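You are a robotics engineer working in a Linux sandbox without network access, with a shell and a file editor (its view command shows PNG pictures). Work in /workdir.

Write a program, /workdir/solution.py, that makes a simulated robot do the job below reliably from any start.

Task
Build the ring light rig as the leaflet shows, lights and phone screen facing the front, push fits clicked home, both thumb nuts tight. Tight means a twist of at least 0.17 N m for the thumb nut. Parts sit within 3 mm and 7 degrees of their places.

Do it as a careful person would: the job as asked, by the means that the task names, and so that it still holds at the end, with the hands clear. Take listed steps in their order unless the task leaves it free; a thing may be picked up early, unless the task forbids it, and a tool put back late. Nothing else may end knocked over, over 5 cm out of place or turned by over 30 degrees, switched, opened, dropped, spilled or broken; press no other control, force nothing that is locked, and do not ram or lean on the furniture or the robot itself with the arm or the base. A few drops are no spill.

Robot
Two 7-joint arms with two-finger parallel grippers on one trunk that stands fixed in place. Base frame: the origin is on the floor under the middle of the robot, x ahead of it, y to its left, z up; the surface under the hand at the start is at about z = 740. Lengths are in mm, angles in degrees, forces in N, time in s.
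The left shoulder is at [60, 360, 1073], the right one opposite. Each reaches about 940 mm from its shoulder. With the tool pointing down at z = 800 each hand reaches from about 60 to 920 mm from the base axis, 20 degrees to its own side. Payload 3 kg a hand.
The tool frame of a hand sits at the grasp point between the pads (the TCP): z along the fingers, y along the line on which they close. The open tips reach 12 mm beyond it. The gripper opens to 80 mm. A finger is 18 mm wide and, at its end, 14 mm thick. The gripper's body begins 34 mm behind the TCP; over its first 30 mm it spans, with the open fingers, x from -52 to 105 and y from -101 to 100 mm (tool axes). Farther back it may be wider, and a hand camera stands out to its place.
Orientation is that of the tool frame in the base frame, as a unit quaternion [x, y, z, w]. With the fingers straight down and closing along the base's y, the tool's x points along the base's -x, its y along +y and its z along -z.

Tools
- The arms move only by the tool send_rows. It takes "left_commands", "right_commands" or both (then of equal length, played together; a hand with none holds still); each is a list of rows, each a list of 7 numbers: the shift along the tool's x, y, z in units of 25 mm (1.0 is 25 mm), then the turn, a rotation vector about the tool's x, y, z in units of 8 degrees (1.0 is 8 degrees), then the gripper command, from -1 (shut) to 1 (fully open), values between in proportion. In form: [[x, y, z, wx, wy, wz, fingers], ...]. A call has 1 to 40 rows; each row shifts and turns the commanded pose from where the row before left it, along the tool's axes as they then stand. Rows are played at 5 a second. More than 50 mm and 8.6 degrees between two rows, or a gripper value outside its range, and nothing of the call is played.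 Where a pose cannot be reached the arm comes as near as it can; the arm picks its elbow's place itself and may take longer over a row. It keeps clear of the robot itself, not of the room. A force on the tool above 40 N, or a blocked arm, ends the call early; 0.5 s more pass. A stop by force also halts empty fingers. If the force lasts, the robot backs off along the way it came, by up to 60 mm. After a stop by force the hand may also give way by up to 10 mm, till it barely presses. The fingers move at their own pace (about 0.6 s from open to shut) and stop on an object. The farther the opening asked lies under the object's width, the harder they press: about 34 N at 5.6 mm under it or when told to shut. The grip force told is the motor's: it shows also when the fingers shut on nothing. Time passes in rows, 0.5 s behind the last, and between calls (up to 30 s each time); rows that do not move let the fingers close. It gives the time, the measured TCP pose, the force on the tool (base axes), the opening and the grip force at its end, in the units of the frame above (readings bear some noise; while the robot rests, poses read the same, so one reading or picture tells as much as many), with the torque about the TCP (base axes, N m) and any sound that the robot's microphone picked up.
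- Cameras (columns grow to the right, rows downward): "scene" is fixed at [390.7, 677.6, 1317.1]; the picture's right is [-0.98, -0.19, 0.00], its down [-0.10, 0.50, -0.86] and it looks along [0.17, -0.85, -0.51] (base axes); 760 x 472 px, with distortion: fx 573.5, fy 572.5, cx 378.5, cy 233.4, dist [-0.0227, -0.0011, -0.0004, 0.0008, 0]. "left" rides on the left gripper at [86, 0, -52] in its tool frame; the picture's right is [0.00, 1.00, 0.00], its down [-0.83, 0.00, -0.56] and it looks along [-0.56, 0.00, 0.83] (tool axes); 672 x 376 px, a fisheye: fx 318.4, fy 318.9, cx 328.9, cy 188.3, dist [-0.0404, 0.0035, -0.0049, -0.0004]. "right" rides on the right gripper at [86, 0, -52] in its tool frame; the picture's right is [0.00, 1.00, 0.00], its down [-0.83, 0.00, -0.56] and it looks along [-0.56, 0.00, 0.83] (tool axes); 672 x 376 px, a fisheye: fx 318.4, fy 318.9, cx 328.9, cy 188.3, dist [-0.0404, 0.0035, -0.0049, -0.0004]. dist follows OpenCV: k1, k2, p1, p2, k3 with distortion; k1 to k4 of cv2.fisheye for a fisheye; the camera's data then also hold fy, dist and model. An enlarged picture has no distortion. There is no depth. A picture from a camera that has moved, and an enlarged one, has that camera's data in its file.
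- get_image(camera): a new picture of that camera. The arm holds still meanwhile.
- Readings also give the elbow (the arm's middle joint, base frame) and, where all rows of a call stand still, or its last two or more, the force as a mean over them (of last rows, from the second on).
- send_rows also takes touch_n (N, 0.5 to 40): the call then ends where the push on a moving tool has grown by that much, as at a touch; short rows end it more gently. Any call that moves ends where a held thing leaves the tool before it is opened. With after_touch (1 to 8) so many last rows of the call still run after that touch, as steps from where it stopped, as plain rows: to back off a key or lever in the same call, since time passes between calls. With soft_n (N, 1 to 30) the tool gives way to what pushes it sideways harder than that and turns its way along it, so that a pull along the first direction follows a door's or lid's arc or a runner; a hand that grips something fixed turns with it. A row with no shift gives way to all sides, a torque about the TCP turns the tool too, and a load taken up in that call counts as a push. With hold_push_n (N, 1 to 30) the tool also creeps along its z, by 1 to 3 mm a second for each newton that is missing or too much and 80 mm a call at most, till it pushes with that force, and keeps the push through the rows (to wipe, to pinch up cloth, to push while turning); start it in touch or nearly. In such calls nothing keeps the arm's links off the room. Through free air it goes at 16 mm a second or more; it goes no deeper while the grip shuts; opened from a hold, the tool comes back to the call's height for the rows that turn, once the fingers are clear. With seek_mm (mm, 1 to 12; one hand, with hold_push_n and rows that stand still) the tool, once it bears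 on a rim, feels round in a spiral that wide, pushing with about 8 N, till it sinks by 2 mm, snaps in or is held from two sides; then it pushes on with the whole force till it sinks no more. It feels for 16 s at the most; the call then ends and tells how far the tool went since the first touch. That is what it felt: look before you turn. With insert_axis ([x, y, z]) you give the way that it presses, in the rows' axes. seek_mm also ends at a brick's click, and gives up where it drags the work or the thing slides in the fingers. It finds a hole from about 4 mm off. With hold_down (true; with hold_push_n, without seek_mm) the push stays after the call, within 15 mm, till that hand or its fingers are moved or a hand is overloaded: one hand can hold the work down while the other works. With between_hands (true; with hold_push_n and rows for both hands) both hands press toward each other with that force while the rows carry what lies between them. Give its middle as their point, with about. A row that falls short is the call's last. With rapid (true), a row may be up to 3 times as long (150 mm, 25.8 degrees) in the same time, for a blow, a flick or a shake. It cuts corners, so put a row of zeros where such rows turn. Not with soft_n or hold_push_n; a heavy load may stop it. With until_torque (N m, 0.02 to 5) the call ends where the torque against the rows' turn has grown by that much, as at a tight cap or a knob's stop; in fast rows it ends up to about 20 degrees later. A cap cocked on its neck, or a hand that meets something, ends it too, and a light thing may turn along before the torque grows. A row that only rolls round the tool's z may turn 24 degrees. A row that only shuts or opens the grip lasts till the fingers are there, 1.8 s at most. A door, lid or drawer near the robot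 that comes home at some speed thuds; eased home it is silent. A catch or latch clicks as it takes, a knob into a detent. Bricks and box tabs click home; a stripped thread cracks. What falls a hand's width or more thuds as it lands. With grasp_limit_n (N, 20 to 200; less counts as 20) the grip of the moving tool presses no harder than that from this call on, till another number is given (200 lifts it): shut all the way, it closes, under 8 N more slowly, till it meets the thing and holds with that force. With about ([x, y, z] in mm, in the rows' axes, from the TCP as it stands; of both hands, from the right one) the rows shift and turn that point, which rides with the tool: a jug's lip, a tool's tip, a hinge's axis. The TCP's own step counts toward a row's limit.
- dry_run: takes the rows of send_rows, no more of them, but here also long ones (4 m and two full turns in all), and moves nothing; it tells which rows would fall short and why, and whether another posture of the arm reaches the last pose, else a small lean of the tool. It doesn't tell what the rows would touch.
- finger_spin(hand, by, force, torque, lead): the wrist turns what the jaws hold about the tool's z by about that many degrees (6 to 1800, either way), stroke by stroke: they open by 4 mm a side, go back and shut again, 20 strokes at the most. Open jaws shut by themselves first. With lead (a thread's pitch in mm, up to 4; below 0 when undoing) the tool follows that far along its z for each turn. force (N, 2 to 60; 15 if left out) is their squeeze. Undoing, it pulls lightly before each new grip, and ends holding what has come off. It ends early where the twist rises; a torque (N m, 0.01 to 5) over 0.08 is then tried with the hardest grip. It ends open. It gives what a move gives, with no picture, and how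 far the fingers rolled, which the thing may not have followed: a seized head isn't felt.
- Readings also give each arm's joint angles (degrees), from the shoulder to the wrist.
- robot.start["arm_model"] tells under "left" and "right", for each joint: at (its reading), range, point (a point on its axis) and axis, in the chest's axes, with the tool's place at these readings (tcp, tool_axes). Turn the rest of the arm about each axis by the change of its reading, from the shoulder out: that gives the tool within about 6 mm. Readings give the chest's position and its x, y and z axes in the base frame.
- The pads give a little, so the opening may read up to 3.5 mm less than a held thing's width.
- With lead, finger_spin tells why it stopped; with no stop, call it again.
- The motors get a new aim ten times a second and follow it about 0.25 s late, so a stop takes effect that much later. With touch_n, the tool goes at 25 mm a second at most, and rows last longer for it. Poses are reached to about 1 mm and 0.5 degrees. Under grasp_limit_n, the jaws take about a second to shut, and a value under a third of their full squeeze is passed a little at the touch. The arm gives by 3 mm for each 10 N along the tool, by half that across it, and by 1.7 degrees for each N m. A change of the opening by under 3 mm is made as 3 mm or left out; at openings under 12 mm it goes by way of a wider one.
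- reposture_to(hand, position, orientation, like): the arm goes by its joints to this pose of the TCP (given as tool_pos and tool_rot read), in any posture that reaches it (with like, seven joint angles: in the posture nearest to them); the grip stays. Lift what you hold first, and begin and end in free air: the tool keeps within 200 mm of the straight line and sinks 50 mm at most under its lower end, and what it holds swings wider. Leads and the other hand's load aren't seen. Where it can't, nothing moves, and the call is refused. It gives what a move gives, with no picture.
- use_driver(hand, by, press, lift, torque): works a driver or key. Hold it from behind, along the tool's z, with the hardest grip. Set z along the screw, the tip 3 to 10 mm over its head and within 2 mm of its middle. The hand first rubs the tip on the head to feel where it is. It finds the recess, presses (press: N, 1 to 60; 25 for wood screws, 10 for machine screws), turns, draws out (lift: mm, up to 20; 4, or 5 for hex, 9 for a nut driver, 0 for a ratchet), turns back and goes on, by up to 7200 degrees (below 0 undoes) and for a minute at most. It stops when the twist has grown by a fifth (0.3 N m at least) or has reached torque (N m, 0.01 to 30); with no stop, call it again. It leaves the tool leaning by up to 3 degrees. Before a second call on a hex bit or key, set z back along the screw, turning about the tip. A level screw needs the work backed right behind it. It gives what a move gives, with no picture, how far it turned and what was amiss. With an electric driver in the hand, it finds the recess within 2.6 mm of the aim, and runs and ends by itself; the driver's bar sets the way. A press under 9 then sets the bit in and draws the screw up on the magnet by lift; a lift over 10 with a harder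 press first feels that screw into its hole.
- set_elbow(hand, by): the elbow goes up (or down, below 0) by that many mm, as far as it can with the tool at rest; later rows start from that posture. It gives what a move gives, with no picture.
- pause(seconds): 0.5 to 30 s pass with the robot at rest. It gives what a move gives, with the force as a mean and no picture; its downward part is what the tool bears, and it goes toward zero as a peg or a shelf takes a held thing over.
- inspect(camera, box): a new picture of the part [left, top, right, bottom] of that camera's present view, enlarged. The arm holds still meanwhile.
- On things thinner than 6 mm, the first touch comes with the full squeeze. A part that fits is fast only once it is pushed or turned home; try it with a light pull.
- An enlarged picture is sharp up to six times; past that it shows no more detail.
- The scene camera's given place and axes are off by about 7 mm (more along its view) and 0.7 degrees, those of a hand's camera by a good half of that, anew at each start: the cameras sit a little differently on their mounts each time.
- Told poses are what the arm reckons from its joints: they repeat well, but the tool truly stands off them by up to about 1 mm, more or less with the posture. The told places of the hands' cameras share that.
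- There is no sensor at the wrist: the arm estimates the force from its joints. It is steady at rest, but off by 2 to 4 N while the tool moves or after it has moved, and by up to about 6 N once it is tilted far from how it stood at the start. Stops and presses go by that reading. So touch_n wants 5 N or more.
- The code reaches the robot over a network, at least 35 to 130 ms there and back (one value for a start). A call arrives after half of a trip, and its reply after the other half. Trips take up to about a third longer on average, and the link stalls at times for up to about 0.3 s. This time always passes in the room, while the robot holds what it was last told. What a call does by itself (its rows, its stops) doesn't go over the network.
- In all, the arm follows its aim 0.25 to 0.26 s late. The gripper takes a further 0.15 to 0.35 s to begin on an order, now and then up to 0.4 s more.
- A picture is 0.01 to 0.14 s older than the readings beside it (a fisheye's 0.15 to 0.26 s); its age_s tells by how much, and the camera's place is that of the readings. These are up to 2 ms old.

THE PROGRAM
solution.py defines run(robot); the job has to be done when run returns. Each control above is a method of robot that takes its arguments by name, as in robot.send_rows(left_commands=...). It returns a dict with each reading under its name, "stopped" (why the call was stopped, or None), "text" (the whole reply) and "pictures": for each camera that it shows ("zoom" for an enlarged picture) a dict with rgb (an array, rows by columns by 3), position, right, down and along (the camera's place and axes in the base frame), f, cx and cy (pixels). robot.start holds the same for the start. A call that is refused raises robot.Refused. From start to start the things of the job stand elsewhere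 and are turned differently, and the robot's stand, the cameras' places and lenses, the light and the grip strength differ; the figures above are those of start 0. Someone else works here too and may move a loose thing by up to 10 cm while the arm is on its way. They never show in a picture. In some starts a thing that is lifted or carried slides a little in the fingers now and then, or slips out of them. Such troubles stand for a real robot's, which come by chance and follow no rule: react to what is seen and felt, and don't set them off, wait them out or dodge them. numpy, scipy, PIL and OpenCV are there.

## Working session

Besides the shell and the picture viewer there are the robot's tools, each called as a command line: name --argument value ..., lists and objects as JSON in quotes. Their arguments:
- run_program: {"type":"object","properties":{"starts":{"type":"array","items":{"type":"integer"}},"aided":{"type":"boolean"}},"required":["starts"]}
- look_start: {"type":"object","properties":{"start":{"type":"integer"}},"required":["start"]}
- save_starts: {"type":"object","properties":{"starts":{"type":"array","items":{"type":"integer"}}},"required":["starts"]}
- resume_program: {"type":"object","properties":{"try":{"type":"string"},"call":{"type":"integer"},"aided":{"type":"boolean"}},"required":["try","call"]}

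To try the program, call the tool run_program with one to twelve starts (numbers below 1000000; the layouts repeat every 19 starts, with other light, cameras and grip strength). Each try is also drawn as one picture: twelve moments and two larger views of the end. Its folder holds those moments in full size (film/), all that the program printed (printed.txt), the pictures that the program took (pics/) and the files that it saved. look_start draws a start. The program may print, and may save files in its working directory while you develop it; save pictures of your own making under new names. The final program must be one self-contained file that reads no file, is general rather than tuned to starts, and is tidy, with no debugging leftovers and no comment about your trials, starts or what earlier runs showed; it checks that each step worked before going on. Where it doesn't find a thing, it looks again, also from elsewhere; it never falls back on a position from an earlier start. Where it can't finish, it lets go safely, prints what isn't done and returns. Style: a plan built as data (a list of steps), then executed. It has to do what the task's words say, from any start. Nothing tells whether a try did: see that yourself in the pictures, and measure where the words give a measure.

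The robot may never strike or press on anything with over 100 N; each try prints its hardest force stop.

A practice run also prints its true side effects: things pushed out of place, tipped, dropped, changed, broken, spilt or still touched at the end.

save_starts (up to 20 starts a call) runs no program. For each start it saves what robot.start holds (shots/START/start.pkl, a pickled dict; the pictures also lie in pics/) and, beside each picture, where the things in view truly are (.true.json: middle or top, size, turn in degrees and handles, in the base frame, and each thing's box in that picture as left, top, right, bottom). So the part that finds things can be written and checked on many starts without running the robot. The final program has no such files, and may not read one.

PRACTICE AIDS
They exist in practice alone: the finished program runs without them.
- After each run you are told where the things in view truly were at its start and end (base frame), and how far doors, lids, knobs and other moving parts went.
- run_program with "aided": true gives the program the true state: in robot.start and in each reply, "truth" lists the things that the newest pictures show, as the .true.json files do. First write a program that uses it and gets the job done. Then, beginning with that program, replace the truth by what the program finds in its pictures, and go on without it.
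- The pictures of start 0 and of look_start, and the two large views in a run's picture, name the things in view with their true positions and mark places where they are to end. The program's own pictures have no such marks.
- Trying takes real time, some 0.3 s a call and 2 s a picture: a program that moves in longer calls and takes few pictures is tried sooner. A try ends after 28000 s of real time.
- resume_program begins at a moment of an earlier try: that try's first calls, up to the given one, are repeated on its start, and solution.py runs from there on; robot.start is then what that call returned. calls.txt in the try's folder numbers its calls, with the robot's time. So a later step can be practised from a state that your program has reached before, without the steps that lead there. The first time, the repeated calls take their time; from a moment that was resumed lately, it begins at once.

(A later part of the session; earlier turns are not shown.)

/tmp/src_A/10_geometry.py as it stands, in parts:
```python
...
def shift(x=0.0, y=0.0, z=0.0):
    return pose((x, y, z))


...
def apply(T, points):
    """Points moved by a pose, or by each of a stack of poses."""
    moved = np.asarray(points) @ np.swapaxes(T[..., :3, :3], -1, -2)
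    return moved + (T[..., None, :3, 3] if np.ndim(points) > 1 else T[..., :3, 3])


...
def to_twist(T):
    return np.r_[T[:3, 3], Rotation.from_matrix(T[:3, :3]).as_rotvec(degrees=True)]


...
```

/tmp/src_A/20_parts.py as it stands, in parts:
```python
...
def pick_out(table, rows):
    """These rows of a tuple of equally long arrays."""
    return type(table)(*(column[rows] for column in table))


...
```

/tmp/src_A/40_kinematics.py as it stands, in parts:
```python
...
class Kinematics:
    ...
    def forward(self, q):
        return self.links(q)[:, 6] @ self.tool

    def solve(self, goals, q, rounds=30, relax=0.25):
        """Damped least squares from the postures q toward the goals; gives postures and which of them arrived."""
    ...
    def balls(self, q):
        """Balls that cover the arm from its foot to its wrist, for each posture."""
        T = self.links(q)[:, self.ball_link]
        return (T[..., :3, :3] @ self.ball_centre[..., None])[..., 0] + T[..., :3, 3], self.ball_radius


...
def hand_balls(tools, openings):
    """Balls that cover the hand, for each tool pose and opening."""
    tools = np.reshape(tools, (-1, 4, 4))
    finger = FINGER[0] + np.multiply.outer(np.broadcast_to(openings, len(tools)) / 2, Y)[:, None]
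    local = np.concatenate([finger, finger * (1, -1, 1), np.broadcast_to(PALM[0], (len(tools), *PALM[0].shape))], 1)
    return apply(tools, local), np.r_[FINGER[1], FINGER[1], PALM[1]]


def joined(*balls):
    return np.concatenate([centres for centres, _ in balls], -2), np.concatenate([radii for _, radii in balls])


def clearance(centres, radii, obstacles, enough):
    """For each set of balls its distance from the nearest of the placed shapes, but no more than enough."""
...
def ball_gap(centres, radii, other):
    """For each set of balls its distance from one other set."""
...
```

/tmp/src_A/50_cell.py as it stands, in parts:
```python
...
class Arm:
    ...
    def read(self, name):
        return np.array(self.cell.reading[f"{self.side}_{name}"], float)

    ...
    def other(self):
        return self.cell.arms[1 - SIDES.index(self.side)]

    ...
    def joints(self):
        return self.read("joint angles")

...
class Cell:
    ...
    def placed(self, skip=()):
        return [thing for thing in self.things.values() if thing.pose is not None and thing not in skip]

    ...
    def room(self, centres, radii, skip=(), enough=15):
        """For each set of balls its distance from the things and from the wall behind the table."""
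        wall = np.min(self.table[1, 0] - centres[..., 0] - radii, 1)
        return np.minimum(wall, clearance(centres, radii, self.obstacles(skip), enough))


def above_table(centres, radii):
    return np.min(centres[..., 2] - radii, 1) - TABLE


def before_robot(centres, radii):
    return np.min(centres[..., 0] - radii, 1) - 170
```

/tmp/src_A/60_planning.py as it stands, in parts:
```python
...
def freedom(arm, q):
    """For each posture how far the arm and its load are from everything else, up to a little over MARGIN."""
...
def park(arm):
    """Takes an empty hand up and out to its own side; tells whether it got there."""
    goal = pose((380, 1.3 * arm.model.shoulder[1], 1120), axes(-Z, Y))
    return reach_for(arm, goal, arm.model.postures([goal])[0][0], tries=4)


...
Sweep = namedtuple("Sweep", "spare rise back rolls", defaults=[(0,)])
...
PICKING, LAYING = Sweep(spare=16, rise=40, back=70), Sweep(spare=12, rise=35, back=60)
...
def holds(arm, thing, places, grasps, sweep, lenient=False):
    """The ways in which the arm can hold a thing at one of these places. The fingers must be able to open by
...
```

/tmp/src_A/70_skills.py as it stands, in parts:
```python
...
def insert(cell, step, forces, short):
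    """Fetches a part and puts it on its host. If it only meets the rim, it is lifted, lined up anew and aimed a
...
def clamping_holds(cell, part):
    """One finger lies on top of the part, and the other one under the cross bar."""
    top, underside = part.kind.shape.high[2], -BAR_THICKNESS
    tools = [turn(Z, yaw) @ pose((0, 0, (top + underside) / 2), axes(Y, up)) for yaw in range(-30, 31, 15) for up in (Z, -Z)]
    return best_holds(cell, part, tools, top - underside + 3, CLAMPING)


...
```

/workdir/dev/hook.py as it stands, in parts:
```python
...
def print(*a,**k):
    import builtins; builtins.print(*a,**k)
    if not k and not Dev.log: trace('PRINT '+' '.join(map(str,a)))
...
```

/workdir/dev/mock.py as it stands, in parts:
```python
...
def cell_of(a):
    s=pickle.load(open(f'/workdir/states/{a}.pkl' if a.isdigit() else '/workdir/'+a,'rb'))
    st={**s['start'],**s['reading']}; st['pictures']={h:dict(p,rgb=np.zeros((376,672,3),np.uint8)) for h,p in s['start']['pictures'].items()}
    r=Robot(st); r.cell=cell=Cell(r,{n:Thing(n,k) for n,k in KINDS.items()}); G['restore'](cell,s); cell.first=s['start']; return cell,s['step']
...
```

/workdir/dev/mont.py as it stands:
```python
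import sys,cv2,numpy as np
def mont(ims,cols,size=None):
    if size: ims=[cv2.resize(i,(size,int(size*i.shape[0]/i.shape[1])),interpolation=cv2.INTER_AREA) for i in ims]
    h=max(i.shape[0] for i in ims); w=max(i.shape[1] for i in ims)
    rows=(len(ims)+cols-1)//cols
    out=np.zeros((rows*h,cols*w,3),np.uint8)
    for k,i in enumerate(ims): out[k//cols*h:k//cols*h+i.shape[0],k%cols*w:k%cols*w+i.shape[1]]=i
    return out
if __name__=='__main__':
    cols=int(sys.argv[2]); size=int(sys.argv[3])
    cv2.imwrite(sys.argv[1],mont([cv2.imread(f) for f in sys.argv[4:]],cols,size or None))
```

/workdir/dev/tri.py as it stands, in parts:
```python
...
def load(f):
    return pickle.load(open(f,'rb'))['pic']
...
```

```bash
cd /workdir && cat dev/mock.py | head -150; cat dev/sub.py; cat dev/lib.py; cat dev/build.py
```

```text
"""mock.py N|statefile... [-v]: kinematic dry run of the whole plan from a state after the survey; perception is stubbed"""
import os,sys,types,time
os.makedirs('/tmp/mock',exist_ok=True); sys.path.insert(0,'/workdir/dev')
import lib
from lib import *
G=lib.__dict__
exec(open('/workdir/dev/hook.py').read(),G); Dev=G['Dev']; os.chdir('/tmp/mock'); Dev.log=sys.stdout
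VERB='-v' in sys.argv
class Robot:
    class Refused(Exception): pass
    def __init__(s,st):
        s.start=st; s.rd={k:v for k,v in st.items() if k not in('pictures','truth')}; s.K={h:Kinematics(st,h) for h in SIDES}; s.n=0; s.reps=0; s.cell=None
    def put(s,h,T,q):
        q,ok=s.K[h].solve(T[None],q,20,relax=0.0)
        if not ok[0]: print('  !! unreachable',h,T[:3,3])
        s.rd[h+'_tool_pos']=T[:3,3].tolist(); s.rd[h+'_tool_rot']=Rotation.from_matrix(T[:3,:3]).as_quat().tolist(); s.rd[h+'_joint angles']=q[0].tolist()
    def out(s,dt,**k): s.n+=1; s.rd['clock']+=dt; return {**s.rd,'stopped':None,'text':'','heard':None,**k}
    def reposture_to(s,hand,position,orientation,like):
        s.reps+=1; s.put(hand,pose(position,Rotation.from_quat(orientation).as_matrix()),np.array(like)); return s.out(3)
    def pause(s,seconds): return s.out(seconds)
    def finger_spin(s,**k): return s.out(10,stopped='torque asked')
    def send_rows(s,touch_n=None,seek_mm=None,**k):
        more={}
        for h in SIDES:
            rows=k.get(h+'_commands')
            if rows:
                T=pose(s.rd[h+'_tool_pos'],Rotation.from_quat(s.rd[h+'_tool_rot']).as_matrix()); arm=s.cell.arms[SIDES.index(h)]
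                for r in rows:
                    N=T@from_twist(np.r_[np.array(r[:3])*25,np.array(r[3:6])*8])
                    if touch_n and arm.load and (N@inverse(arm.grasp))[2,3]<Robot.floor: more=dict(stopped='touch',heard='snap' if touch_n>25 else None); break
                    T=N
                s.put(h,T,np.array(s.rd[h+'_joint angles'])); w=(rows[-1][6]+1)*40; held=Robot.width.get(h,0)
                s.rd[h+'_grip_width']=max(w,held); s.rd[h+'_finger_force']=30*(w<held); n=len(rows)
                if w>held+3: Robot.width[h]=0
                if not arm.load and (w==0 or (touch_n or 0)>15): more['heard']='snap'
        return s.out(0.6+0.2*n,**more)
Robot.width={}
_take=Arm.take
def take(self,thing,grasp,width): Robot.width[self.side]=width-1; _take(self,thing,grasp,width)
Arm.take=take
def wrap(name,before):
    f=G[name]
    def g(*a,**k): before(*a,**k); return f(*a,**k)
    G[name]=g
wrap('hand_over',lambda g,t:print('  [handover',g.load.name,end='] '))
wrap('put_aside',lambda g,t=None:print('  [put aside',g.load.name,end='] '))
wrap('lay_down',lambda a,p:(setattr(Robot,'floor',p[2,3]-0.5),print(f'<{a.load.name[:6]} to {p[0,3]:.0f},{p[1,3]:.0f}>',end=' ')))
wrap('line_up',lambda a,s:setattr(Robot,'floor',task_of(a.cell,s).goal[2,3]-0.5))
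def height(cell,step):
    p=cell.things[step.part]; p.pose=cell.things[step.host].pose@shift(*step.seat); return 0,p.pose
Arm.look=lambda s,p=None:None
G.update(locate=lambda a,t:True,measure=lambda arm,host,*a:host.pose,height_on_host=height,trace_look=lambda *a:0,slides=lambda *a:[],
  fit=lambda guesses,*a,**k:Fit([g.pose for g in guesses],np.ones(len(guesses)),None))
def quiet(t):
    if ' at [' in t and '-b' in sys.argv: print(t,end='; ')
    if t.startswith('route'): print(t[6],t.split()[2],end=' ')
if not VERB: G.update(trace_call=lambda *a:0,trace=quiet)
KINDS={n:kind_of(n) for n,_ in THINGS}
def cell_of(a):
    s=pickle.load(open(f'/workdir/states/{a}.pkl' if a.isdigit() else '/workdir/'+a,'rb'))
    st={**s['start'],**s['reading']}; st['pictures']={h:dict(p,rgb=np.zeros((376,672,3),np.uint8)) for h,p in s['start']['pictures'].items()}
    r=Robot(st); r.cell=cell=Cell(r,{n:Thing(n,k) for n,k in KINDS.items()}); G['restore'](cell,s); cell.first=s['start']; return cell,s['step']
if __name__=='__main__':
    for a in [a for a in sys.argv[1:] if a[0]!='-']:
        cell,k=cell_of(a); t0=time.time(); r=cell.robot; print('==',a,end=' ')
        for step in PLAN[k:]:
            if a.isdigit(): pickle.dump(dict(G['state_of'](cell),step=PLAN.index(step),start=cell.first),open(f'/workdir/mstates/{a}_{PLAN.index(step)}.pkl','wb'))
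            if not carry_out(cell,step): print('FAILED',step.part); break
        finish(cell); print('| calls',r.n,'repostures',r.reps,'clock %.0f cpu %.0f'%(r.rd['clock'],time.time()-t0),'base',to_twist(cell.things['base'].pose)[[0,1,5]].round())
import re
def sub(f,a,b):
    f='/workdir/'+f; s=open(f).read(); assert s.count(a)==1,(f,s.count(a),a); open(f,'w').write(s.replace(a,b))
def put(f,name,text):
    """replaces a top-level def/class (or appends it)"""
    f='/workdir/'+f; s=open(f).read(); text=text.strip('\n')+'\n\n\n' if text.strip() else ''
    m=re.search(rf'^(def|class) {name}\b.*?(?=^\S|\Z)',s,re.S|re.M)
    open(f,'w').write(s[:m.start()]+text+s[m.end():] if m else s+text)
import glob,pickle,sys,time,json,os
sys.path.insert(0,'/workdir/dev')
from mont import mont
for _f in sorted(glob.glob('/workdir/src/*.py')): exec(compile(open(_f).read(),_f,'exec'))
np.set_printoptions(precision=2,suppress=True,linewidth=170)
TN={'weighted base':'base','cross bar':'bar','microphone holder':'holder','fill light':'fill_light','pink phone':'phone','square column':'column','thumb nut':'thumb_nut','microphone':'microphone','foam windshield':'foam','ring light':'ring_light','phone cradle':'cradle','phone rest':'phone_rest','leaflet':'leaflet'}
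def true_pose(t,kind):
    n=TN[t['name']]; R=turn(Z,t['yaw'])
    R={'ring_light':R@turn(X,-90),'cradle':R@turn(X,98),'microphone':R@turn(Z,180)@turn(Y,90),'foam':R@turn(Z,180)@turn(Y,88)}.get(n,R) if t['tilt']>45 else R
    return pose(t['centre'])@R@shift(*-kind.shape.middle)
def overlay(view,items,scale=1,col=(0,255,0)):
    im=cv2.resize(view.image[...,::-1].astype(np.uint8),None,fx=scale,fy=scale,interpolation=cv2.INTER_CUBIC).copy()
    for i,(sh,T) in enumerate(items):
        idx=view.visible_edges(sh,T,[(s,t) for j,(s,t) in enumerate(items) if j!=i])
        for u in view.project(apply(T,sh.edge[idx])):
            cv2.circle(im,tuple(((u+0.5)*scale*16-8).astype(int)),12,col,-1,cv2.LINE_AA,4)
    return im
def load_survey(n,run='011'):
    out,truth=pickle.load(open(f'/workdir/runs/{run}_start{n}/survey.pkl','rb'))
    st=out[0][2]; K={h:Kinematics(st,h) for h in('left','right')}; views=[]
    for side,pic,rd in out:
        balls=[]
        for h in K:
            q=np.array([rd[h+'_joint angles']]); T=pose(rd[h+'_tool_pos'],Rotation.from_quat(rd[h+'_tool_rot']).as_matrix())
            c,r=joined(K[h].balls(q),hand_balls(T,rd[h+'_grip_width'])); balls.append((c[0],r))
        v=View(pic,side,np.eye(4),joined(*balls)); views.append(v)
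    T=[]
    for t in truth:
        if not any(t['name']==u['name'] and np.abs(np.subtract(t['centre'],u['centre'])).max()<5 for u in T): T.append(t)
    return st,views,T
DEBUG=False
_K={}
def kind_of(name):
    f=dict(THINGS)[name]
    if f not in _K: _K[f]=f()
    return _K[f]
def load_look(run,k):
    k=f'look{k:03}' if isinstance(k,int) else k
    d=pickle.load(open(f'/workdir/runs/{run}/{k}.pkl','rb')); vs=[]
    for s in d['views']:
        v=View.__new__(View); v.__dict__.update(s); v.image=cv2.imdecode(s['image'],1).astype(np.float32); vs.append(v)
    d['views']=vs; d['at']={n:t['pose'] for n,t in d['state']['things'].items()}; return d
def show(views,items,f='/tmp/o.png',cols=2,scale=1):
    ims=[overlay(v,items,scale) for v in views]; h=max(i.shape[0] for i in ims); ims=[np.pad(i,((0,h-i.shape[0]),(0,0),(0,0))) for i in ims]
    ims+=[0*ims[0]]*(-len(ims)%cols); cv2.imwrite(f,np.vstack([np.hstack(ims[k:k+cols]) for k in range(0,len(ims),cols)]))
"""build.py final | dev [stop=K] [resume=runs/xxx/stateK.pkl] [extra=file] [raw=0]"""
import sys,glob,re,pickle,base64,zlib
opt=dict(a.split('=') for a in sys.argv[2:])
s=''.join(open(f).read() for f in sorted(glob.glob('/workdir/src/*.py')))
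if sys.argv[1]=='final':
    s=''.join(l for l in s.splitlines(True) if not l.rstrip().endswith('# dev'))
else:
    s+='\n\n'+open('/workdir/dev/hook.py').read()
    if 'stop' in opt: s+=f"Dev.stop={opt['stop']}\n"
    if 'raw' in opt: s+=f"Dev.raw={opt['raw']}\n"
    if 'resume' in opt:
        b=open(opt['resume'],'rb').read(); print('resume at call',pickle.loads(b)['calls'])
        s+=f"Dev.resume=pickle.loads(zlib.decompress(base64.b64decode({base64.b64encode(zlib.compress(b))!r})))\n"
    if 'extra' in opt: s+=open(opt['extra']).read()
compile(s,'solution','exec'); open('/workdir/solution.py','w').write(s); print(len(s.splitlines()),'lines')
```

```bash
cd /workdir && ls dev; cat dev/dev*.py | head -150; tail -30 runs/029_start28/trace.txt | cut -c1-220; cat runs/029_start28/printed.txt | tail -12 | cut -c1-200
```

```text
armlit.py
ba.py
ba0.pkl
ba0.py
ba1.pkl
ba1.py
base.py
build.py
c1.py
c2.py
c3.py
c4.py
c5.py
c6.py
costs.py
dims.py
e1.py
e2.py
e3.py
e4.py
e5.py
e6.py
e7.py
e8.py
g1.py
geometry_ba.py
head.py
hook.py
k1.py
k2.py
leafrow0.png
leafrow1.png
leafrow2.png
lib.py
m1.png
m2.png
m3.png
m4.png
m5.png
mock.py
mont.py
o1.txt
o2.txt
ov.sh
pics.py
plot.py
st.py
sub.py
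t1.py
t10.py
t11.py
t2.py
t3.py
t4.py
t5.py
t6.py
t7.py
t8.py
t9.py
tr.sh
tri.py
views_ba.py
x1.py
x2.py
x3.py
[615 t1352]   l repost   -> [379.6, 467.4, 1120.3] F[0.1, 0.1, 0.8] M[0.17, -0.15, 0.01] w59.7/0 dq1
[616 t1357]   r repost   -> [491.5, -165.8, 854.0] F[1.2, 0.9, -1.8] M[-0.02, 0.16, -0.17] w39.9/0 dq3
[617 t1358]   r repost   -> [602.8, -300.0, 991.5] F[0.3, 2.0, -1.7] M[-0.12, 0.09, -0.04] w39.9/0 dq3
[618 t1362]   r repost   -> [740.7, -389.4, 942.0] F[0.3, 0.7, -1.9] M[-0.13, 0.04, -0.11] w39.9/0 dq0
[619 t1363]   r send_r 1  -> [740.7, -389.2, 942.0] F[0.7, 1.3, -1.8] M[-0.17, 0.08, -0.1] w79.9/0
[621 t1364] #56 locate: phone [ 739.3 -389.4  823. ] vs truth [-1.7  0.6  0. ] (z [752.0, 894.0] yaw -87.0 tilt 0)
[622 t1368]   r send_r 4 {'touch_n': 8.0} -> [739.4, -389.2, 871.6] F[-0.7, 0.4, 0.2] M[-0.01, -0.1, -0.06] w79.9/0
[623 t1370]   r send_r 1  -> [739.4, -389.4, 871.6] F[-0.6, 0.1, 0.3] M[0.02, -0.08, -0.05] w70.0/32
[624 t1372]   r send_r 5  -> [739.6, -388.9, 912.0] F[-0.1, 0.7, -2.8] M[-0.08, -0.11, -0.08] w70.0/32
[625 t1374]   r repost   -> [607.7, -270.0, 1139.8] F[2.1, 1.0, -2.8] M[0.01, 0.17, -0.05] w70.0/32 dq4
[626 t1376]   r repost   -> [715.3, -94.7, 1066.1] F[-0.6, -1.0, -3.6] M[0.21, -0.13, -0.06] w70.0/32 dq3
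[627 t1379]   l repost   -> [596.8, 282.6, 1070.3] F[-0.9, 2.8, -0.6] M[-0.2, -0.07, -0.09] w59.7/0 dq2
[628 t1382]   l repost   -> [625.3, -18.4, 983.7] F[-1.4, 1.1, -1.3] M[-0.02, -0.39, 0.17] w59.7/0 dq4
[633 t1383] #57 fit [0.68 0.41] [0.7  0.42]: phone [ 715.6  -95.4 1017.8] vs truth [-0.4  0.6 -0.2] (z [946.0, 1089.0] yaw -122.0 tilt 0); phone cradle [714.8 -94.6 890.3] vs truth [-0.2  0.4  0.3] (z [863.0, 917.0] yaw 
[633 t1383] phone off [-0.2  0.4 57.5 -0.5  0.3  1.9]
[634 t1390]   r send_r 3 {'touch_n': 8.0} -> [714.6, -93.4, 1042.4] F[-0.3, -0.5, -3.0] M[0.16, -0.05, -0.12] w70.0/32
[636 t1391]   r send_r 1 {'touch_n': 8.0} -> [714.2, -94.4, 1042.9] F[-0.9, 1.1, -2.7] M[0.0, -0.11, -0.14] w70.0/32
[641 t1392] #58 fit [0.63 0.42] [0.67 0.49]: phone [715.  -94.9 994.5] vs truth [0.  0.1 0.5] (z [923.0, 1065.0] yaw -124.0 tilt 0); phone cradle [714.9 -94.7 890.4] vs truth [-0.1  0.3  0.4] (z [863.0, 917.0] yaw 57.0 t
[641 t1392] phone off [ 0.3  0.4 34.1  0.4 -0.2 -0.5]
[642 t1398]   r send_r 1 {'touch_n': 8.0} -> [714.3, -95.1, 1039.0] F[-1.4, 1.2, -2.9] M[-0.03, -0.16, -0.04] w70.0/32
[644 t1403]   r send_r 20 {'touch_n': 8.0} -> [714.6, -94.9, 1009.2] F[0.7, 1.1, -1.5] M[0.06, -0.01, 0.05] w70.0/32
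[644 t1403] pushed [ 0.6 -0.1  0.4 -0.2 -0.2 -0.1]
[645 t1404]   r send_r 1  -> [714.7, -94.9, 1009.3] F[0.8, 0.8, 0.1] M[0.0, -0.02, 0.04] w79.9/0
[646 t1406]   r send_r 5  -> [714.6, -95.1, 1068.7] F[-0.1, -0.9, -3.1] M[0.17, 0.08, -0.11] w79.9/0
[651 t1407] #59 fit [0.53 0.42] [0.6  0.51]: phone [713.2 -94.1 959.9] vs truth [-0.8  0.9 -0.1] (z [889.0, 1031.0] yaw -123.0 tilt 1); phone cradle [714.  -94.  889.6] vs truth [-1.   1.  -0.4] (z [863.0, 917.0] yaw 57.
[651 t1407] phone sits [0.4 0.2 0.3 0.7 0.1 0.1]
[652 t1416]   l repost   -> [598.1, 289.2, 1070.7] F[-0.6, 1.7, 0.1] M[0.07, -0.2, -0.07] w59.7/0 dq2
[653 t1418]   l repost   -> [380.6, 467.3, 1119.8] F[-1.4, 1.7, 0.3] M[0.17, -0.37, 0.0] w59.7/0 dq1
[654 t1422]   r repost   -> [379.7, -468.1, 1119.7] F[-0.8, 0.9, 0.1] M[0.03, -0.09, -0.09] w79.9/0 dq0
[654 t1422] PRINT Not done: phone cradle
first thumb nut: the first thumb nut slipped out of the fingers
phone cradle: the left arm finds no clear way
phone cradle: the left arm finds no clear way
phone cradle: the left arm finds no clear way
phone cradle: the left arm finds no clear way
phone cradle: the left arm finds no clear way
Not done: phone cradlecat: 'dev/dev*.py': No such file or directory
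```

```bash
cd /workdir && cat dev/hook.py; export OMP_NUM_THREADS=1 OPENBLAS_NUM_THREADS=1; grep -n "cradle" runs/029_start28/trace.txt | cut -c1-170 | head -20; time python3 dev/mock.py runs/029_start28/state12.pkl | cut -c1-300
```

```text
# ---- development hooks
import pickle, base64, time, zlib
DEBUG = False
np.set_printoptions(precision=2, suppress=True, linewidth=200)
class Dev: calls=0; pics=0; clock=0; truth=[]; resume=None; stop=None; start=None; raw=True; log=None
def trace(text): print(f"[{Dev.calls} t{Dev.clock:.0f}] {text}",file=Dev.log or open('trace.txt','a'),flush=True)
def print(*a,**k):
    import builtins; builtins.print(*a,**k)
    if not k and not Dev.log: trace('PRINT '+' '.join(map(str,a)))
def trace_call(cell, control, a):
    r=cell.reading; Dev.clock=r['clock']
    if control=='pause': return
    side=a.get('hand') or ('left' if 'left_commands' in a else 'right'); arm=cell.arms[SIDES.index(side)]
    rows=a.get(side+'_commands')
    extra={k:v for k,v in a.items() if k not in('hand','left_commands','right_commands','position','orientation','like')}
    trace(f"  {side[0]} {control[:6]} {len(rows) if rows else ''} {extra or ''} -> {r[side+'_tool_pos']} F{r[side+'_ft_force']} M{r[side+'_moment']} w{r[side+'_grip_width']}/{r[side+'_finger_force']:.0f}"
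          +(f" dq{np.abs(arm.joints-a['like']).max():.0f}" if 'like' in a else '')+(f" HEARD {r['heard']}" if r.get('heard') else '')+(f" STOP {r['stopped'].replace('the force on the tool changed by as much as was asked','touch').split('; the commanded')[0].replace('stopped in ','')[:150]}" if r['stopped'] else ''))
TRUE_NAME={'base':'weighted base','phone':'pink phone','column':'square column','first thumb nut':'thumb nut','second thumb nut':'thumb nut'}
def true_gap(thing,T):
    if T is None: return 'NONE'
    m=apply(T,thing.kind.hull.middle); c=[t for t in Dev.truth if t['name']==TRUE_NAME.get(thing.name,thing.name)]
    if not c: return ''
    t=min(c,key=lambda t:np.linalg.norm(m-t['centre'])); return f"vs truth {(m-t['centre']).round(1)} (z {t['foot_top_z']} yaw {t['yaw']} tilt {t['tilt']})"
def draw(view,items,others):
    im=np.ascontiguousarray(view.image[...,::-1].astype(np.uint8))
    for i,(sh,T) in enumerate(items):
        for u in view.project(apply(T,sh.edge[view.visible_edges(sh,T,items[:i]+items[i+1:]+others)])):
            cv2.circle(im,tuple((u*16).astype(int).tolist()),14,[(0,255,0),(255,0,255)][i%2],-1,cv2.LINE_AA,4)
    return im
def trace_look(cell, views, things, poses, text):
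    Dev.pics+=1
    trace(f"#{Dev.pics} {text}: "+'; '.join(f"{t.name} {'' if T is None else apply(T,t.kind.hull.middle).round(1)} {true_gap(t,T)}" for t,T in zip(things,poses)))
    items=[(t.kind.shape,T) for t,T in zip(things,poses) if T is not None]
    ims=[draw(v,items,cell.shapes(things)) for v in views]; h=max(i.shape[0] for i in ims)
    cv2.imwrite(f"look{Dev.pics:03}.jpg",np.hstack([np.pad(i,((0,h-i.shape[0]),(0,0),(0,0))) for i in ims]))
    keep(f"look{Dev.pics:03}",cell,views,dict(things=[t.name for t in things],poses=poses))
def keep(name,cell,views,more):
    if Dev.raw:
        slim=[{k:(cv2.imencode('.jpg',v.astype(np.uint8),[1,97])[1] if k=='image' else v) for k,v in view.__dict__.items() if k!='hues'} for view in views]
        pickle.dump(dict(views=slim,state=state_of(cell),truth=Dev.truth,**more),open(name+'.pkl','wb'))
def trace_survey(cell, views):
    Dev.pics+=1
    trace(f"#{Dev.pics} survey table {cell.table[0]} mounts {[to_twist(a.mount).round(1) for a in cell.arms]}")
    trace('; '.join(t.name[:9]+' '+(true_gap(t,t.pose).split('(')[0][9:] or ('NONE' if t.pose is None else str(apply(t.pose,t.kind.hull.middle).round()))) for t in cell.things.values()))
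    ims=[draw(v,[(t.kind.shape,t.pose) for t in cell.placed()],[]) for v in views]; ims+=[0*ims[0]]*(len(ims)%2)
    cv2.imwrite(f"look{Dev.pics:03}.jpg",np.vstack([np.hstack(ims[k:k+2]) for k in range(0,len(ims),2)]))
    keep(f"look{Dev.pics:03}",cell,views,{})
def state_of(cell):
    return dict(things={n:{k:v for k,v in t.__dict__.items() if k!='kind'} for n,t in cell.things.items()},table=cell.table,explored=not cell.unexplored,calls=Dev.calls,pics=Dev.pics,start=Dev.start,
        reading={k:v for k,v in cell.reading.items() if k not in('pictures','truth','text')},
        arms=[dict(mount=a.mount,wood=a.wood,opening=a.opening,grasp=a.grasp,held_width=a.held_width,sure=a.sure,load=a.load and a.load.name) for a in cell.arms])
def restore(cell,s):
    for n,d in s['things'].items(): cell.things[n].__dict__.update(d)
    cell.table=s['table']
    if s['explored']: cell.unexplored=[]
    for a,d in zip(cell.arms,s['arms']):
        a.__dict__.update(d); a.load=d['load'] and cell.things[d['load']]
def trace_step(cell, step):
    k=PLAN.index(step)
    if Dev.resume:
        if k<Dev.resume['step']: return True
        restore(cell,Dev.resume); Dev.pics=Dev.resume['pics']; cell.moving=True; Dev.resume=None
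    if Dev.stop is not None and k>Dev.stop: return True
    trace(f"===== step {k} {step.part} (cpu {time.process_time():.0f})")
    pickle.dump(dict(state_of(cell),step=k),open(f'state{k}.pkl','wb'))
class Proxy:
    def __init__(s,robot):
        s.r=robot; s.Refused=robot.Refused; s.start=dict(robot.start)
        if Dev.resume: s.start={**Dev.resume['start'],**Dev.resume['reading']}; Dev.calls=Dev.resume['calls']
        Dev.start={k:v for k,v in s.start.items() if k not in('truth','text')}
        Dev.start['pictures']={h:{k:v for k,v in s.start['pictures'][h].items() if k!='rgb'} for h in SIDES}
        s.start['pictures']={h:dict(p,rgb=np.zeros((376,672,3),np.uint8)) for h,p in Dev.start['pictures'].items()}
    def __getattr__(s,name):
        def f(**a):
            try: r=getattr(s.r,name)(**a)
            except s.Refused as e:
                trace(f"REFUSED {name} {e} { {k:np.round(v,2).tolist() for k,v in a.items() if k in('position','orientation','like')} } from {getattr(s,'last',None)}"); raise
            Dev.calls+=1
            if 'left_joint angles' in r: s.last=[r[h+'_joint angles'] for h in SIDES]
            if r.get('truth'): Dev.truth=r['truth']+[t for t in Dev.truth if t['name'] not in [u['name'] for u in r['truth']]]
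            return r
        return f
_run=run
def run(robot): _run(Proxy(robot))
485:[558 t1227] ===== step 12 phone cradle (cpu 291)
490:[563 t1237] #48 locate: phone cradle [ 631.5 -398.9  752.8] vs truth [-0.5  1.1 -0.2] (z [735.0, 771.0] yaw 105.0 tilt 98)
502:[579 t1264] #49 fit [0.53 0.49] [0.54 0.49]: phone cradle [714.7 -94.3 937.3] vs truth [-0.3  0.7  0.3] (z [910.0, 964.0] yaw 60.0 tilt 1); cross bar [ 739.1 -108.4  
503:[579 t1264] phone cradle off [-0.2  0.6 49.   0.3  0.3  0.3]
506:[587 t1271] #50 fit [0.52 0.5 ] [0.52 0.53]: phone cradle [714.5 -94.6 912.5] vs truth [-0.5  0.4  0.5] (z [885.0, 939.0] yaw 60.0 tilt 0); cross bar [ 739.2 -108.7  
507:[587 t1271] phone cradle off [ 0.1 -0.3 23.7  0.2  0.5  0.3]
513:[597 t1283] #51 fit [0.55 0.5 ] [0.56 0.51]: phone cradle [715.  -94.8 890.5] vs truth [0.  0.2 0.5] (z [863.0, 917.0] yaw 57.0 tilt 0); cross bar [ 739.3 -108.9  865
514:[597 t1283] phone cradle sits [-0.   0.1  1.6  0.3  0.2 -2.5]
515:[597 t1283] PRINT phone cradle: the left arm finds no clear way
516:[601 t1283] #52 fit [0.54 0.5 ] [0.55 0.51]: phone cradle [715.  -94.8 890.5] vs truth [0.  0.2 0.5] (z [863.0, 917.0] yaw 57.0 tilt 0); cross bar [ 739.3 -108.9  865
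517:[601 t1283] phone cradle sits [-0.   0.1  1.6  0.3  0.2 -2.6]
518:[601 t1283] PRINT phone cradle: the left arm finds no clear way
519:[605 t1283] #53 fit [0.54 0.5 ] [0.55 0.51]: phone cradle [715.  -94.8 890.5] vs truth [0.  0.2 0.5] (z [863.0, 917.0] yaw 57.0 tilt 0); cross bar [ 739.3 -108.9  865
520:[605 t1283] phone cradle sits [-0.   0.1  1.6  0.3  0.2 -2.5]
521:[605 t1283] PRINT phone cradle: the left arm finds no clear way
522:[609 t1283] #54 fit [0.54 0.5 ] [0.56 0.51]: phone cradle [715.  -94.8 890.5] vs truth [0.  0.2 0.5] (z [863.0, 917.0] yaw 57.0 tilt 0); cross bar [ 739.3 -108.9  865
523:[609 t1283] phone cradle sits [-0.   0.1  1.6  0.3  0.2 -2.5]
524:[609 t1283] PRINT phone cradle: the left arm finds no clear way
525:[613 t1283] #55 fit [0.54 0.5 ] [0.55 0.51]: phone cradle [715.  -94.8 890.5] vs truth [0.  0.2 0.5] (z [863.0, 917.0] yaw 57.0 tilt 0); cross bar [ 739.3 -108.9  865
526:[613 t1283] phone cradle sits [-0.   0.1  1.6  0.3  0.2 -2.6]
== runs/029_start28/state12.pkl r 5.1 r 0.6 | calls 55 repostures 24 clock 1335 cpu 12 base [ 751. -116. -120.]
real	0m13.213s
user	0m11.187s
sys	0m1.682s
```

```bash
cd /workdir && export OMP_NUM_THREADS=1 OPENBLAS_NUM_THREADS=1; python3 - <<'E'
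import re
s=open('dev/mock.py').read()
s=s.replace("""    st={**s['start'],**s['reading']}; st['pictures']""","""    if 'state' in s: s=dict(s['state'],step=int(os.environ.get('STEP',0)))
    st={**s['start'],**s['reading']}; st['pictures']""")
open('dev/mock.py','w').write(s)
E
cat > /tmp/t.py <<'E'
import sys; sys.path.insert(0,'/workdir/dev')
from mock import *
cell,_=cell_of('runs/029_start28/look052.pkl')
part=cell.things['phone cradle']
opts=clamping_holds(cell,part)
for c,arm,h in opts:
    tool=h.place@h.grasp; goal=tool@shift(z=-60)
    print(c,arm.side,h.q,tool[:3,3],tool[:3,2],arm.width,'now',arm.tool[:3,3],arm.joints)
    q=arm.model.solve(goal[None],h.q,12,relax=0.0)[0][0]
    print(' free goal',freedom(arm,q[None]),'free now',freedom(arm,arm.joints[None]))
    tools=arm.model.forward(q[None]); hand=hand_balls(tools,arm.width); balls=joined(arm.model.balls(q[None]),hand)
    print(cell.room(*balls,[],27),above_table(*balls),before_robot(*hand),ball_gap(*balls,arm.other.balls()))
    print('other',arm.other.tool[:3,3],arm.other.width,freedom(arm.other,arm.other.joints[None]))
    for t in cell.placed(): print('  ',t.name,clearance(*balls,[(t.kind.hull,t.pose)],27),end='')
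    print()
E
python3 /tmp/t.py; sed -n 505,516p runs/029_start28/trace.txt | cut -c1-200
```

```text
4.624749741875161 left [  61.02   55.54  -24.21   86.62 -118.29   50.73 -112.1 ] [715.5  -94.49 883.  ] [ 1.   -0.01  0.  ] 59.7 now [ 599.8 -211.  1045.3] [  60.4   40.3   -5.9   74.6  -59.4   63.1 -129.3]
 free goal [-102.49] free now [27.]
[23.8] [39.] [278.51] [-92.49]
other [659.6 -63.2 889.3] 39.9 [27.]
   base [27.]   leaflet [27.]   ring light [27.]   cross bar [23.8]   phone [27.]   microphone holder [27.]   phone cradle [25.99]   fill light [27.]   microphone [27.]   foam windshield [27.]   first thumb nut [27.]   second thumb nut [27.]   column [27.]   phone rest [27.]
4.756248595469721 right [ 54.7   63.43 -22.8   74.24 -65.6   86.14  42.34] [715.5  -94.49 883.  ] [ 0.5  -0.87  0.  ] 39.9 now [659.6 -63.2 889.3] [102.3  86.8 -73.4 115.6   2.4  16.4  96.2]
 free goal [-73.4] free now [27.]
[23.8] [39.] [382.54] [-63.4]
other [ 599.8 -211.  1045.3] 59.7 [27.]
   base [27.]   leaflet [27.]   ring light [27.]   cross bar [23.8]   phone [27.]   microphone holder [27.]   phone cradle [23.8]   fill light [27.]   microphone [27.]   foam windshield [27.]   first thumb nut [27.]   second thumb nut [27.]   column [27.]   phone rest [27.]
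[582 t1270]   r send_r 1 {'touch_n': 8.0} -> [709.0, -91.8, 892.7] F[1.7, -1.1, -2.8] M[-0.08, 0.3, -0.18] w28.1/32
[587 t1271] #50 fit [0.52 0.5 ] [0.52 0.53]: phone cradle [714.5 -94.6 912.5] vs truth [-0.5  0.4  0.5] (z [885.0, 939.0] yaw 60.0 tilt 0); cross bar [ 739.2 -108.7  865.4] vs truth [ 0.2  0.3 -0.6] (
[587 t1271] phone cradle off [ 0.1 -0.3 23.7  0.2  0.5  0.3]
[588 t1275]   r send_r 1 {'touch_n': 8.0} -> [709.3, -91.6, 889.9] F[-0.2, -0.8, -2.7] M[-0.07, 0.18, -0.09] w28.1/32
[590 t1279]   r send_r 12 {'touch_n': 8.0} -> [709.5, -92.1, 873.6] F[0.4, -0.7, -0.6] M[-0.1, 0.21, -0.12] w28.1/32
[590 t1279] pushed [0.2 0.2 4.4 0.3 0.  0.3]
[591 t1280]   r send_r 1  -> [709.4, -92.1, 873.4] F[0.7, -0.8, -2.0] M[-0.09, 0.28, -0.14] w39.9/0
[592 t1282]   r send_r 6  -> [659.5, -63.2, 889.5] F[3.5, -0.9, 0.4] M[0.13, 0.58, -0.32] w39.9/0
[597 t1283] #51 fit [0.55 0.5 ] [0.56 0.51]: phone cradle [715.  -94.8 890.5] vs truth [0.  0.2 0.5] (z [863.0, 917.0] yaw 57.0 tilt 0); cross bar [ 739.3 -108.9  865.4] vs truth [ 0.3  0.1 -0.6] (z [
[597 t1283] phone cradle sits [-0.   0.1  1.6  0.3  0.2 -2.5]
[597 t1283] PRINT phone cradle: the left arm finds no clear way
[601 t1283] #52 fit [0.54 0.5 ] [0.55 0.51]: phone cradle [715.  -94.8 890.5] vs truth [0.  0.2 0.5] (z [863.0, 917.0] yaw 57.0 tilt 0); cross bar [ 739.3 -108.9  865.4] vs truth [ 0.3  0.1 -0.6] (z [
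```

```bash
cd /workdir && export OMP_NUM_THREADS=1 OPENBLAS_NUM_THREADS=1; cat > /tmp/t.py <<'E'
import sys; sys.path.insert(0,'/workdir/dev')
from mock import *
cell,_=cell_of('runs/029_start28/look052.pkl')
l,r=cell.arms
t=time.time(); print(park(r),time.time()-t); print(park(l),time.time()-t); print(park(r),time.time()-t)
E
python3 /tmp/t.py
```

```text
False 11.406660079956055
True 11.477989435195923
True 11.651319742202759
```

```bash
cd /workdir && export OMP_NUM_THREADS=1 OPENBLAS_NUM_THREADS=1; grep -n "step 9" -A22 runs/029_start18/trace.txt | cut -c1-200; ls runs/029_start18/look*.pkl | tail -3
```

```text
353:[412 t1051] ===== step 9 microphone (cpu 184)
354-[412 t1051] route left 4.0 grasp [ 0. -3. 52.] [ 0.  1. -0.] w22
355-[413 t1058]   l repost   -> [819.6, 147.7, 823.8] F[0.3, 1.4, 1.7] M[-0.27, 0.12, -0.03] w37.2/0 dq1
356-[414 t1059]   l send_r 1  -> [819.7, 147.8, 823.7] F[0.4, 1.3, 1.8] M[-0.26, 0.15, -0.03] w37.2/0
357-[416 t1060] #32 locate: microphone  NONE
358-[417 t1060] #33 search: microphone [878.9  76.  750.8] vs truth [-0.1 -0.  -0.2] (z [736.0, 766.0] yaw -16.0 tilt 90)
359-[417 t1060] PRINT microphone: no hand can get at the microphone
360-[417 t1060] PRINT microphone: no hand can get at the microphone
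361-[417 t1060] PRINT microphone: no hand can get at the microphone
362-[417 t1060] PRINT microphone: no hand can get at the microphone
363-[417 t1060] PRINT microphone: no hand can get at the microphone
364-[418 t1064]   l repost   -> [682.5, 374.7, 1086.7] F[0.8, 1.7, 2.3] M[-0.14, 0.08, 0.07] w37.2/0 dq2
365-[419 t1066]   l repost   -> [380.3, 467.7, 1120.6] F[-0.1, 1.9, 1.8] M[-0.15, 0.01, 0.13] w37.2/0 dq0
366-[420 t1068]   r repost   -> [379.9, -468.4, 1120.3] F[3.0, -0.1, 0.3] M[-0.07, 0.36, -0.04] w41.5/0 dq0
367-[420 t1068] PRINT Not done: microphone, foam windshield, ring light, phone cradle, phone
runs/029_start18/look031.pkl
runs/029_start18/look032.pkl
runs/029_start18/look033.pkl
```

View /workdir/runs/029_start18/look033.jpg

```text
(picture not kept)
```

```bash
cd /workdir && export OMP_NUM_THREADS=1 OPENBLAS_NUM_THREADS=1; cat > /tmp/t.py <<'E'
import sys; sys.path.insert(0,'/workdir/dev')
from mock import *
cell,_=cell_of('runs/029_start18/look033.pkl')
print(cell.table)
for t in cell.placed(): print(t.name, apply(t.pose,t.kind.shape.middle).round(), to_twist(t.pose)[3:].round())
s=pickle.load(open('/workdir/runs/029_start18/state9.pkl','rb')); print(apply(s['things']['microphone']['pose'],(0,0,35)))
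thing=cell.things['microphone']
grasps, twins = thing.kind.grasps, thing.pose @ thing.kind.symmetry
flat = np.abs((twins[:, None] @ grasps.poses)[..., 2, 1]) < 0.2
for arm in cell.arms:
  for lenient in (False,True):
    for sw in (PICKING, Sweep(10,30,50), Sweep(8,0,40)):
        found = holds(arm, thing, twins[flat.any(1)], pick_out(grasps, flat.any(0)), sw, lenient)
        tools=found.place@found.grasp
        ok=np.abs(tools[:,2,1])<0.2
        print(arm.side,lenient,sw,ok.sum(),found.cost[ok][:3],tools[ok][:2,:3,2])
E
python3 /tmp/t.py
```

```text
[[ 305. -795.]
 [1010.  505.]]
base [ 577. -136.  761.] [  -0.   -0. -121.]
leaflet [ 829. -232.  872.] [  -0.   -0. -104.]
ring light [ 580. -496.  752.] [-74.  62. -62.]
cross bar [ 565. -129.  865.] [  -0.   -0. -121.]
phone [ 497. -328.  823.] [  0.   0. -67.]
microphone holder [636. -55. 878.] [  -0.   -0. -121.]
phone cradle [ 375. -494.  753.] [90. 47. 40.]
fill light [ 533. -231.  888.] [  -0.   -0. -120.]
microphone [879.  76. 751.] [-89.  12. -12.]
foam windshield [536. 336. 759.] [ -39.  103. -103.]
first thumb nut [621. -81. 876.] [  -0.   -0. -121.]
second thumb nut [ 550. -202.  876.] [  -0.   -0. -121.]
column [ 585. -141.  822.] [  -0.   -0. -121.]
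phone rest [ 499. -326.  755.] [  0.   0. -67.]
[812.88 132.85 750.85]
left False Sweep(spare=16, rise=40, back=70, rolls=(0,)) 0 [] []
left False Sweep(spare=10, rise=30, back=50, rolls=(0,)) 0 [] []
left False Sweep(spare=8, rise=0, back=40, rolls=(0,)) 0 [] []
left True Sweep(spare=16, rise=40, back=70, rolls=(0,)) 0 [] []
left True Sweep(spare=10, rise=30, back=50, rolls=(0,)) 0 [] []
left True Sweep(spare=8, rise=0, back=40, rolls=(0,)) 0 [] []
right False Sweep(spare=16, rise=40, back=70, rolls=(0,)) 0 [] []
right False Sweep(spare=10, rise=30, back=50, rolls=(0,)) 0 [] []
right False Sweep(spare=8, rise=0, back=40, rolls=(0,)) 0 [] []
right True Sweep(spare=16, rise=40, back=70, rolls=(0,)) 0 [] []
right True Sweep(spare=10, rise=30, back=50, rolls=(0,)) 0 [] []
right True Sweep(spare=8, rise=0, back=40, rolls=(0,)) 0 [] []
```

```bash
cd /workdir && grep -n "step 9" -A40 runs/029_start17/trace.txt | grep -v "repost\|send_r" | cut -c1-260 | head -20
```

```text
349:[405 t1012] ===== step 9 microphone (cpu 167)
350-[405 t1012] route right 3.0 grasp [ 0.  6. 54.] [ 0.  -1.  -0.3] w22
356-[412 t1028] #32 locate: microphone [ 735.3 -140.1  750.8] vs truth [ 0.3 -0.1 -0.2] (z [740.0, 762.0] yaw -170.0 tilt 90)
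361-[416 t1037] PRINT microphone: the microphone slipped out of the fingers
370-[434 t1066] #33 survey table [ 350. -755.] mounts [array([-3.3,  0.8, -2.6,  0.1,  0.6,  0. ]), array([-1.8,  2.3,  1.7,  0. ,  0.4, -0. ])]
371-[434 t1066] base [-0.7 -0.1  0. ] ; leaflet [ 2.7  0.4 -0.5] ; ring ligh [ 1.7 -0.2  0. ] ; cross bar [-0.7 -0.  -0.5] ; phone [ 0.8 -0.3  0. ] ; microphon [ 0.4  1.  -4. ] ; phone cra [ 0.  -0.8 -0.2] ; fill ligh [-0.1  0.5  3. ] ; microphon [171.5 574.1 
372-[434 t1066] route left 6.9 grasp [ 0.  0. 15.] [0. 0. 1.] w22
376-[439 t1094] #34 locate: microphone  NONE
377-[440 t1094] #35 search: microphone [846.6 635.7 770.8] vs truth [219.6 678.7  -0.2] (z [759.0, 783.0] yaw 129.0 tilt 90)
378-[440 t1094] route left 10.2 grasp [ 0.  0. 36.] [-0.9 -0.5  0. ] w71
381-[444 t1120] #36 locate: microphone  NONE
382-[445 t1120] #37 search: microphone [756.1 691.9 750.8] vs truth [129.1 734.9 -20.2] (z [759.0, 783.0] yaw 129.0 tilt 90)
383-[445 t1120] route left 2.7 grasp [ 0.  6. 58.] [ 0.  -0.7 -0.7] w22
387-[450 t1131] #38 locate: microphone  NONE
388-[451 t1131] #39 search: microphone  NONE
389-[451 t1131] PRINT microphone: the microphone is no longer where it was
```

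View /workdir/runs/029_start17/look033.jpg

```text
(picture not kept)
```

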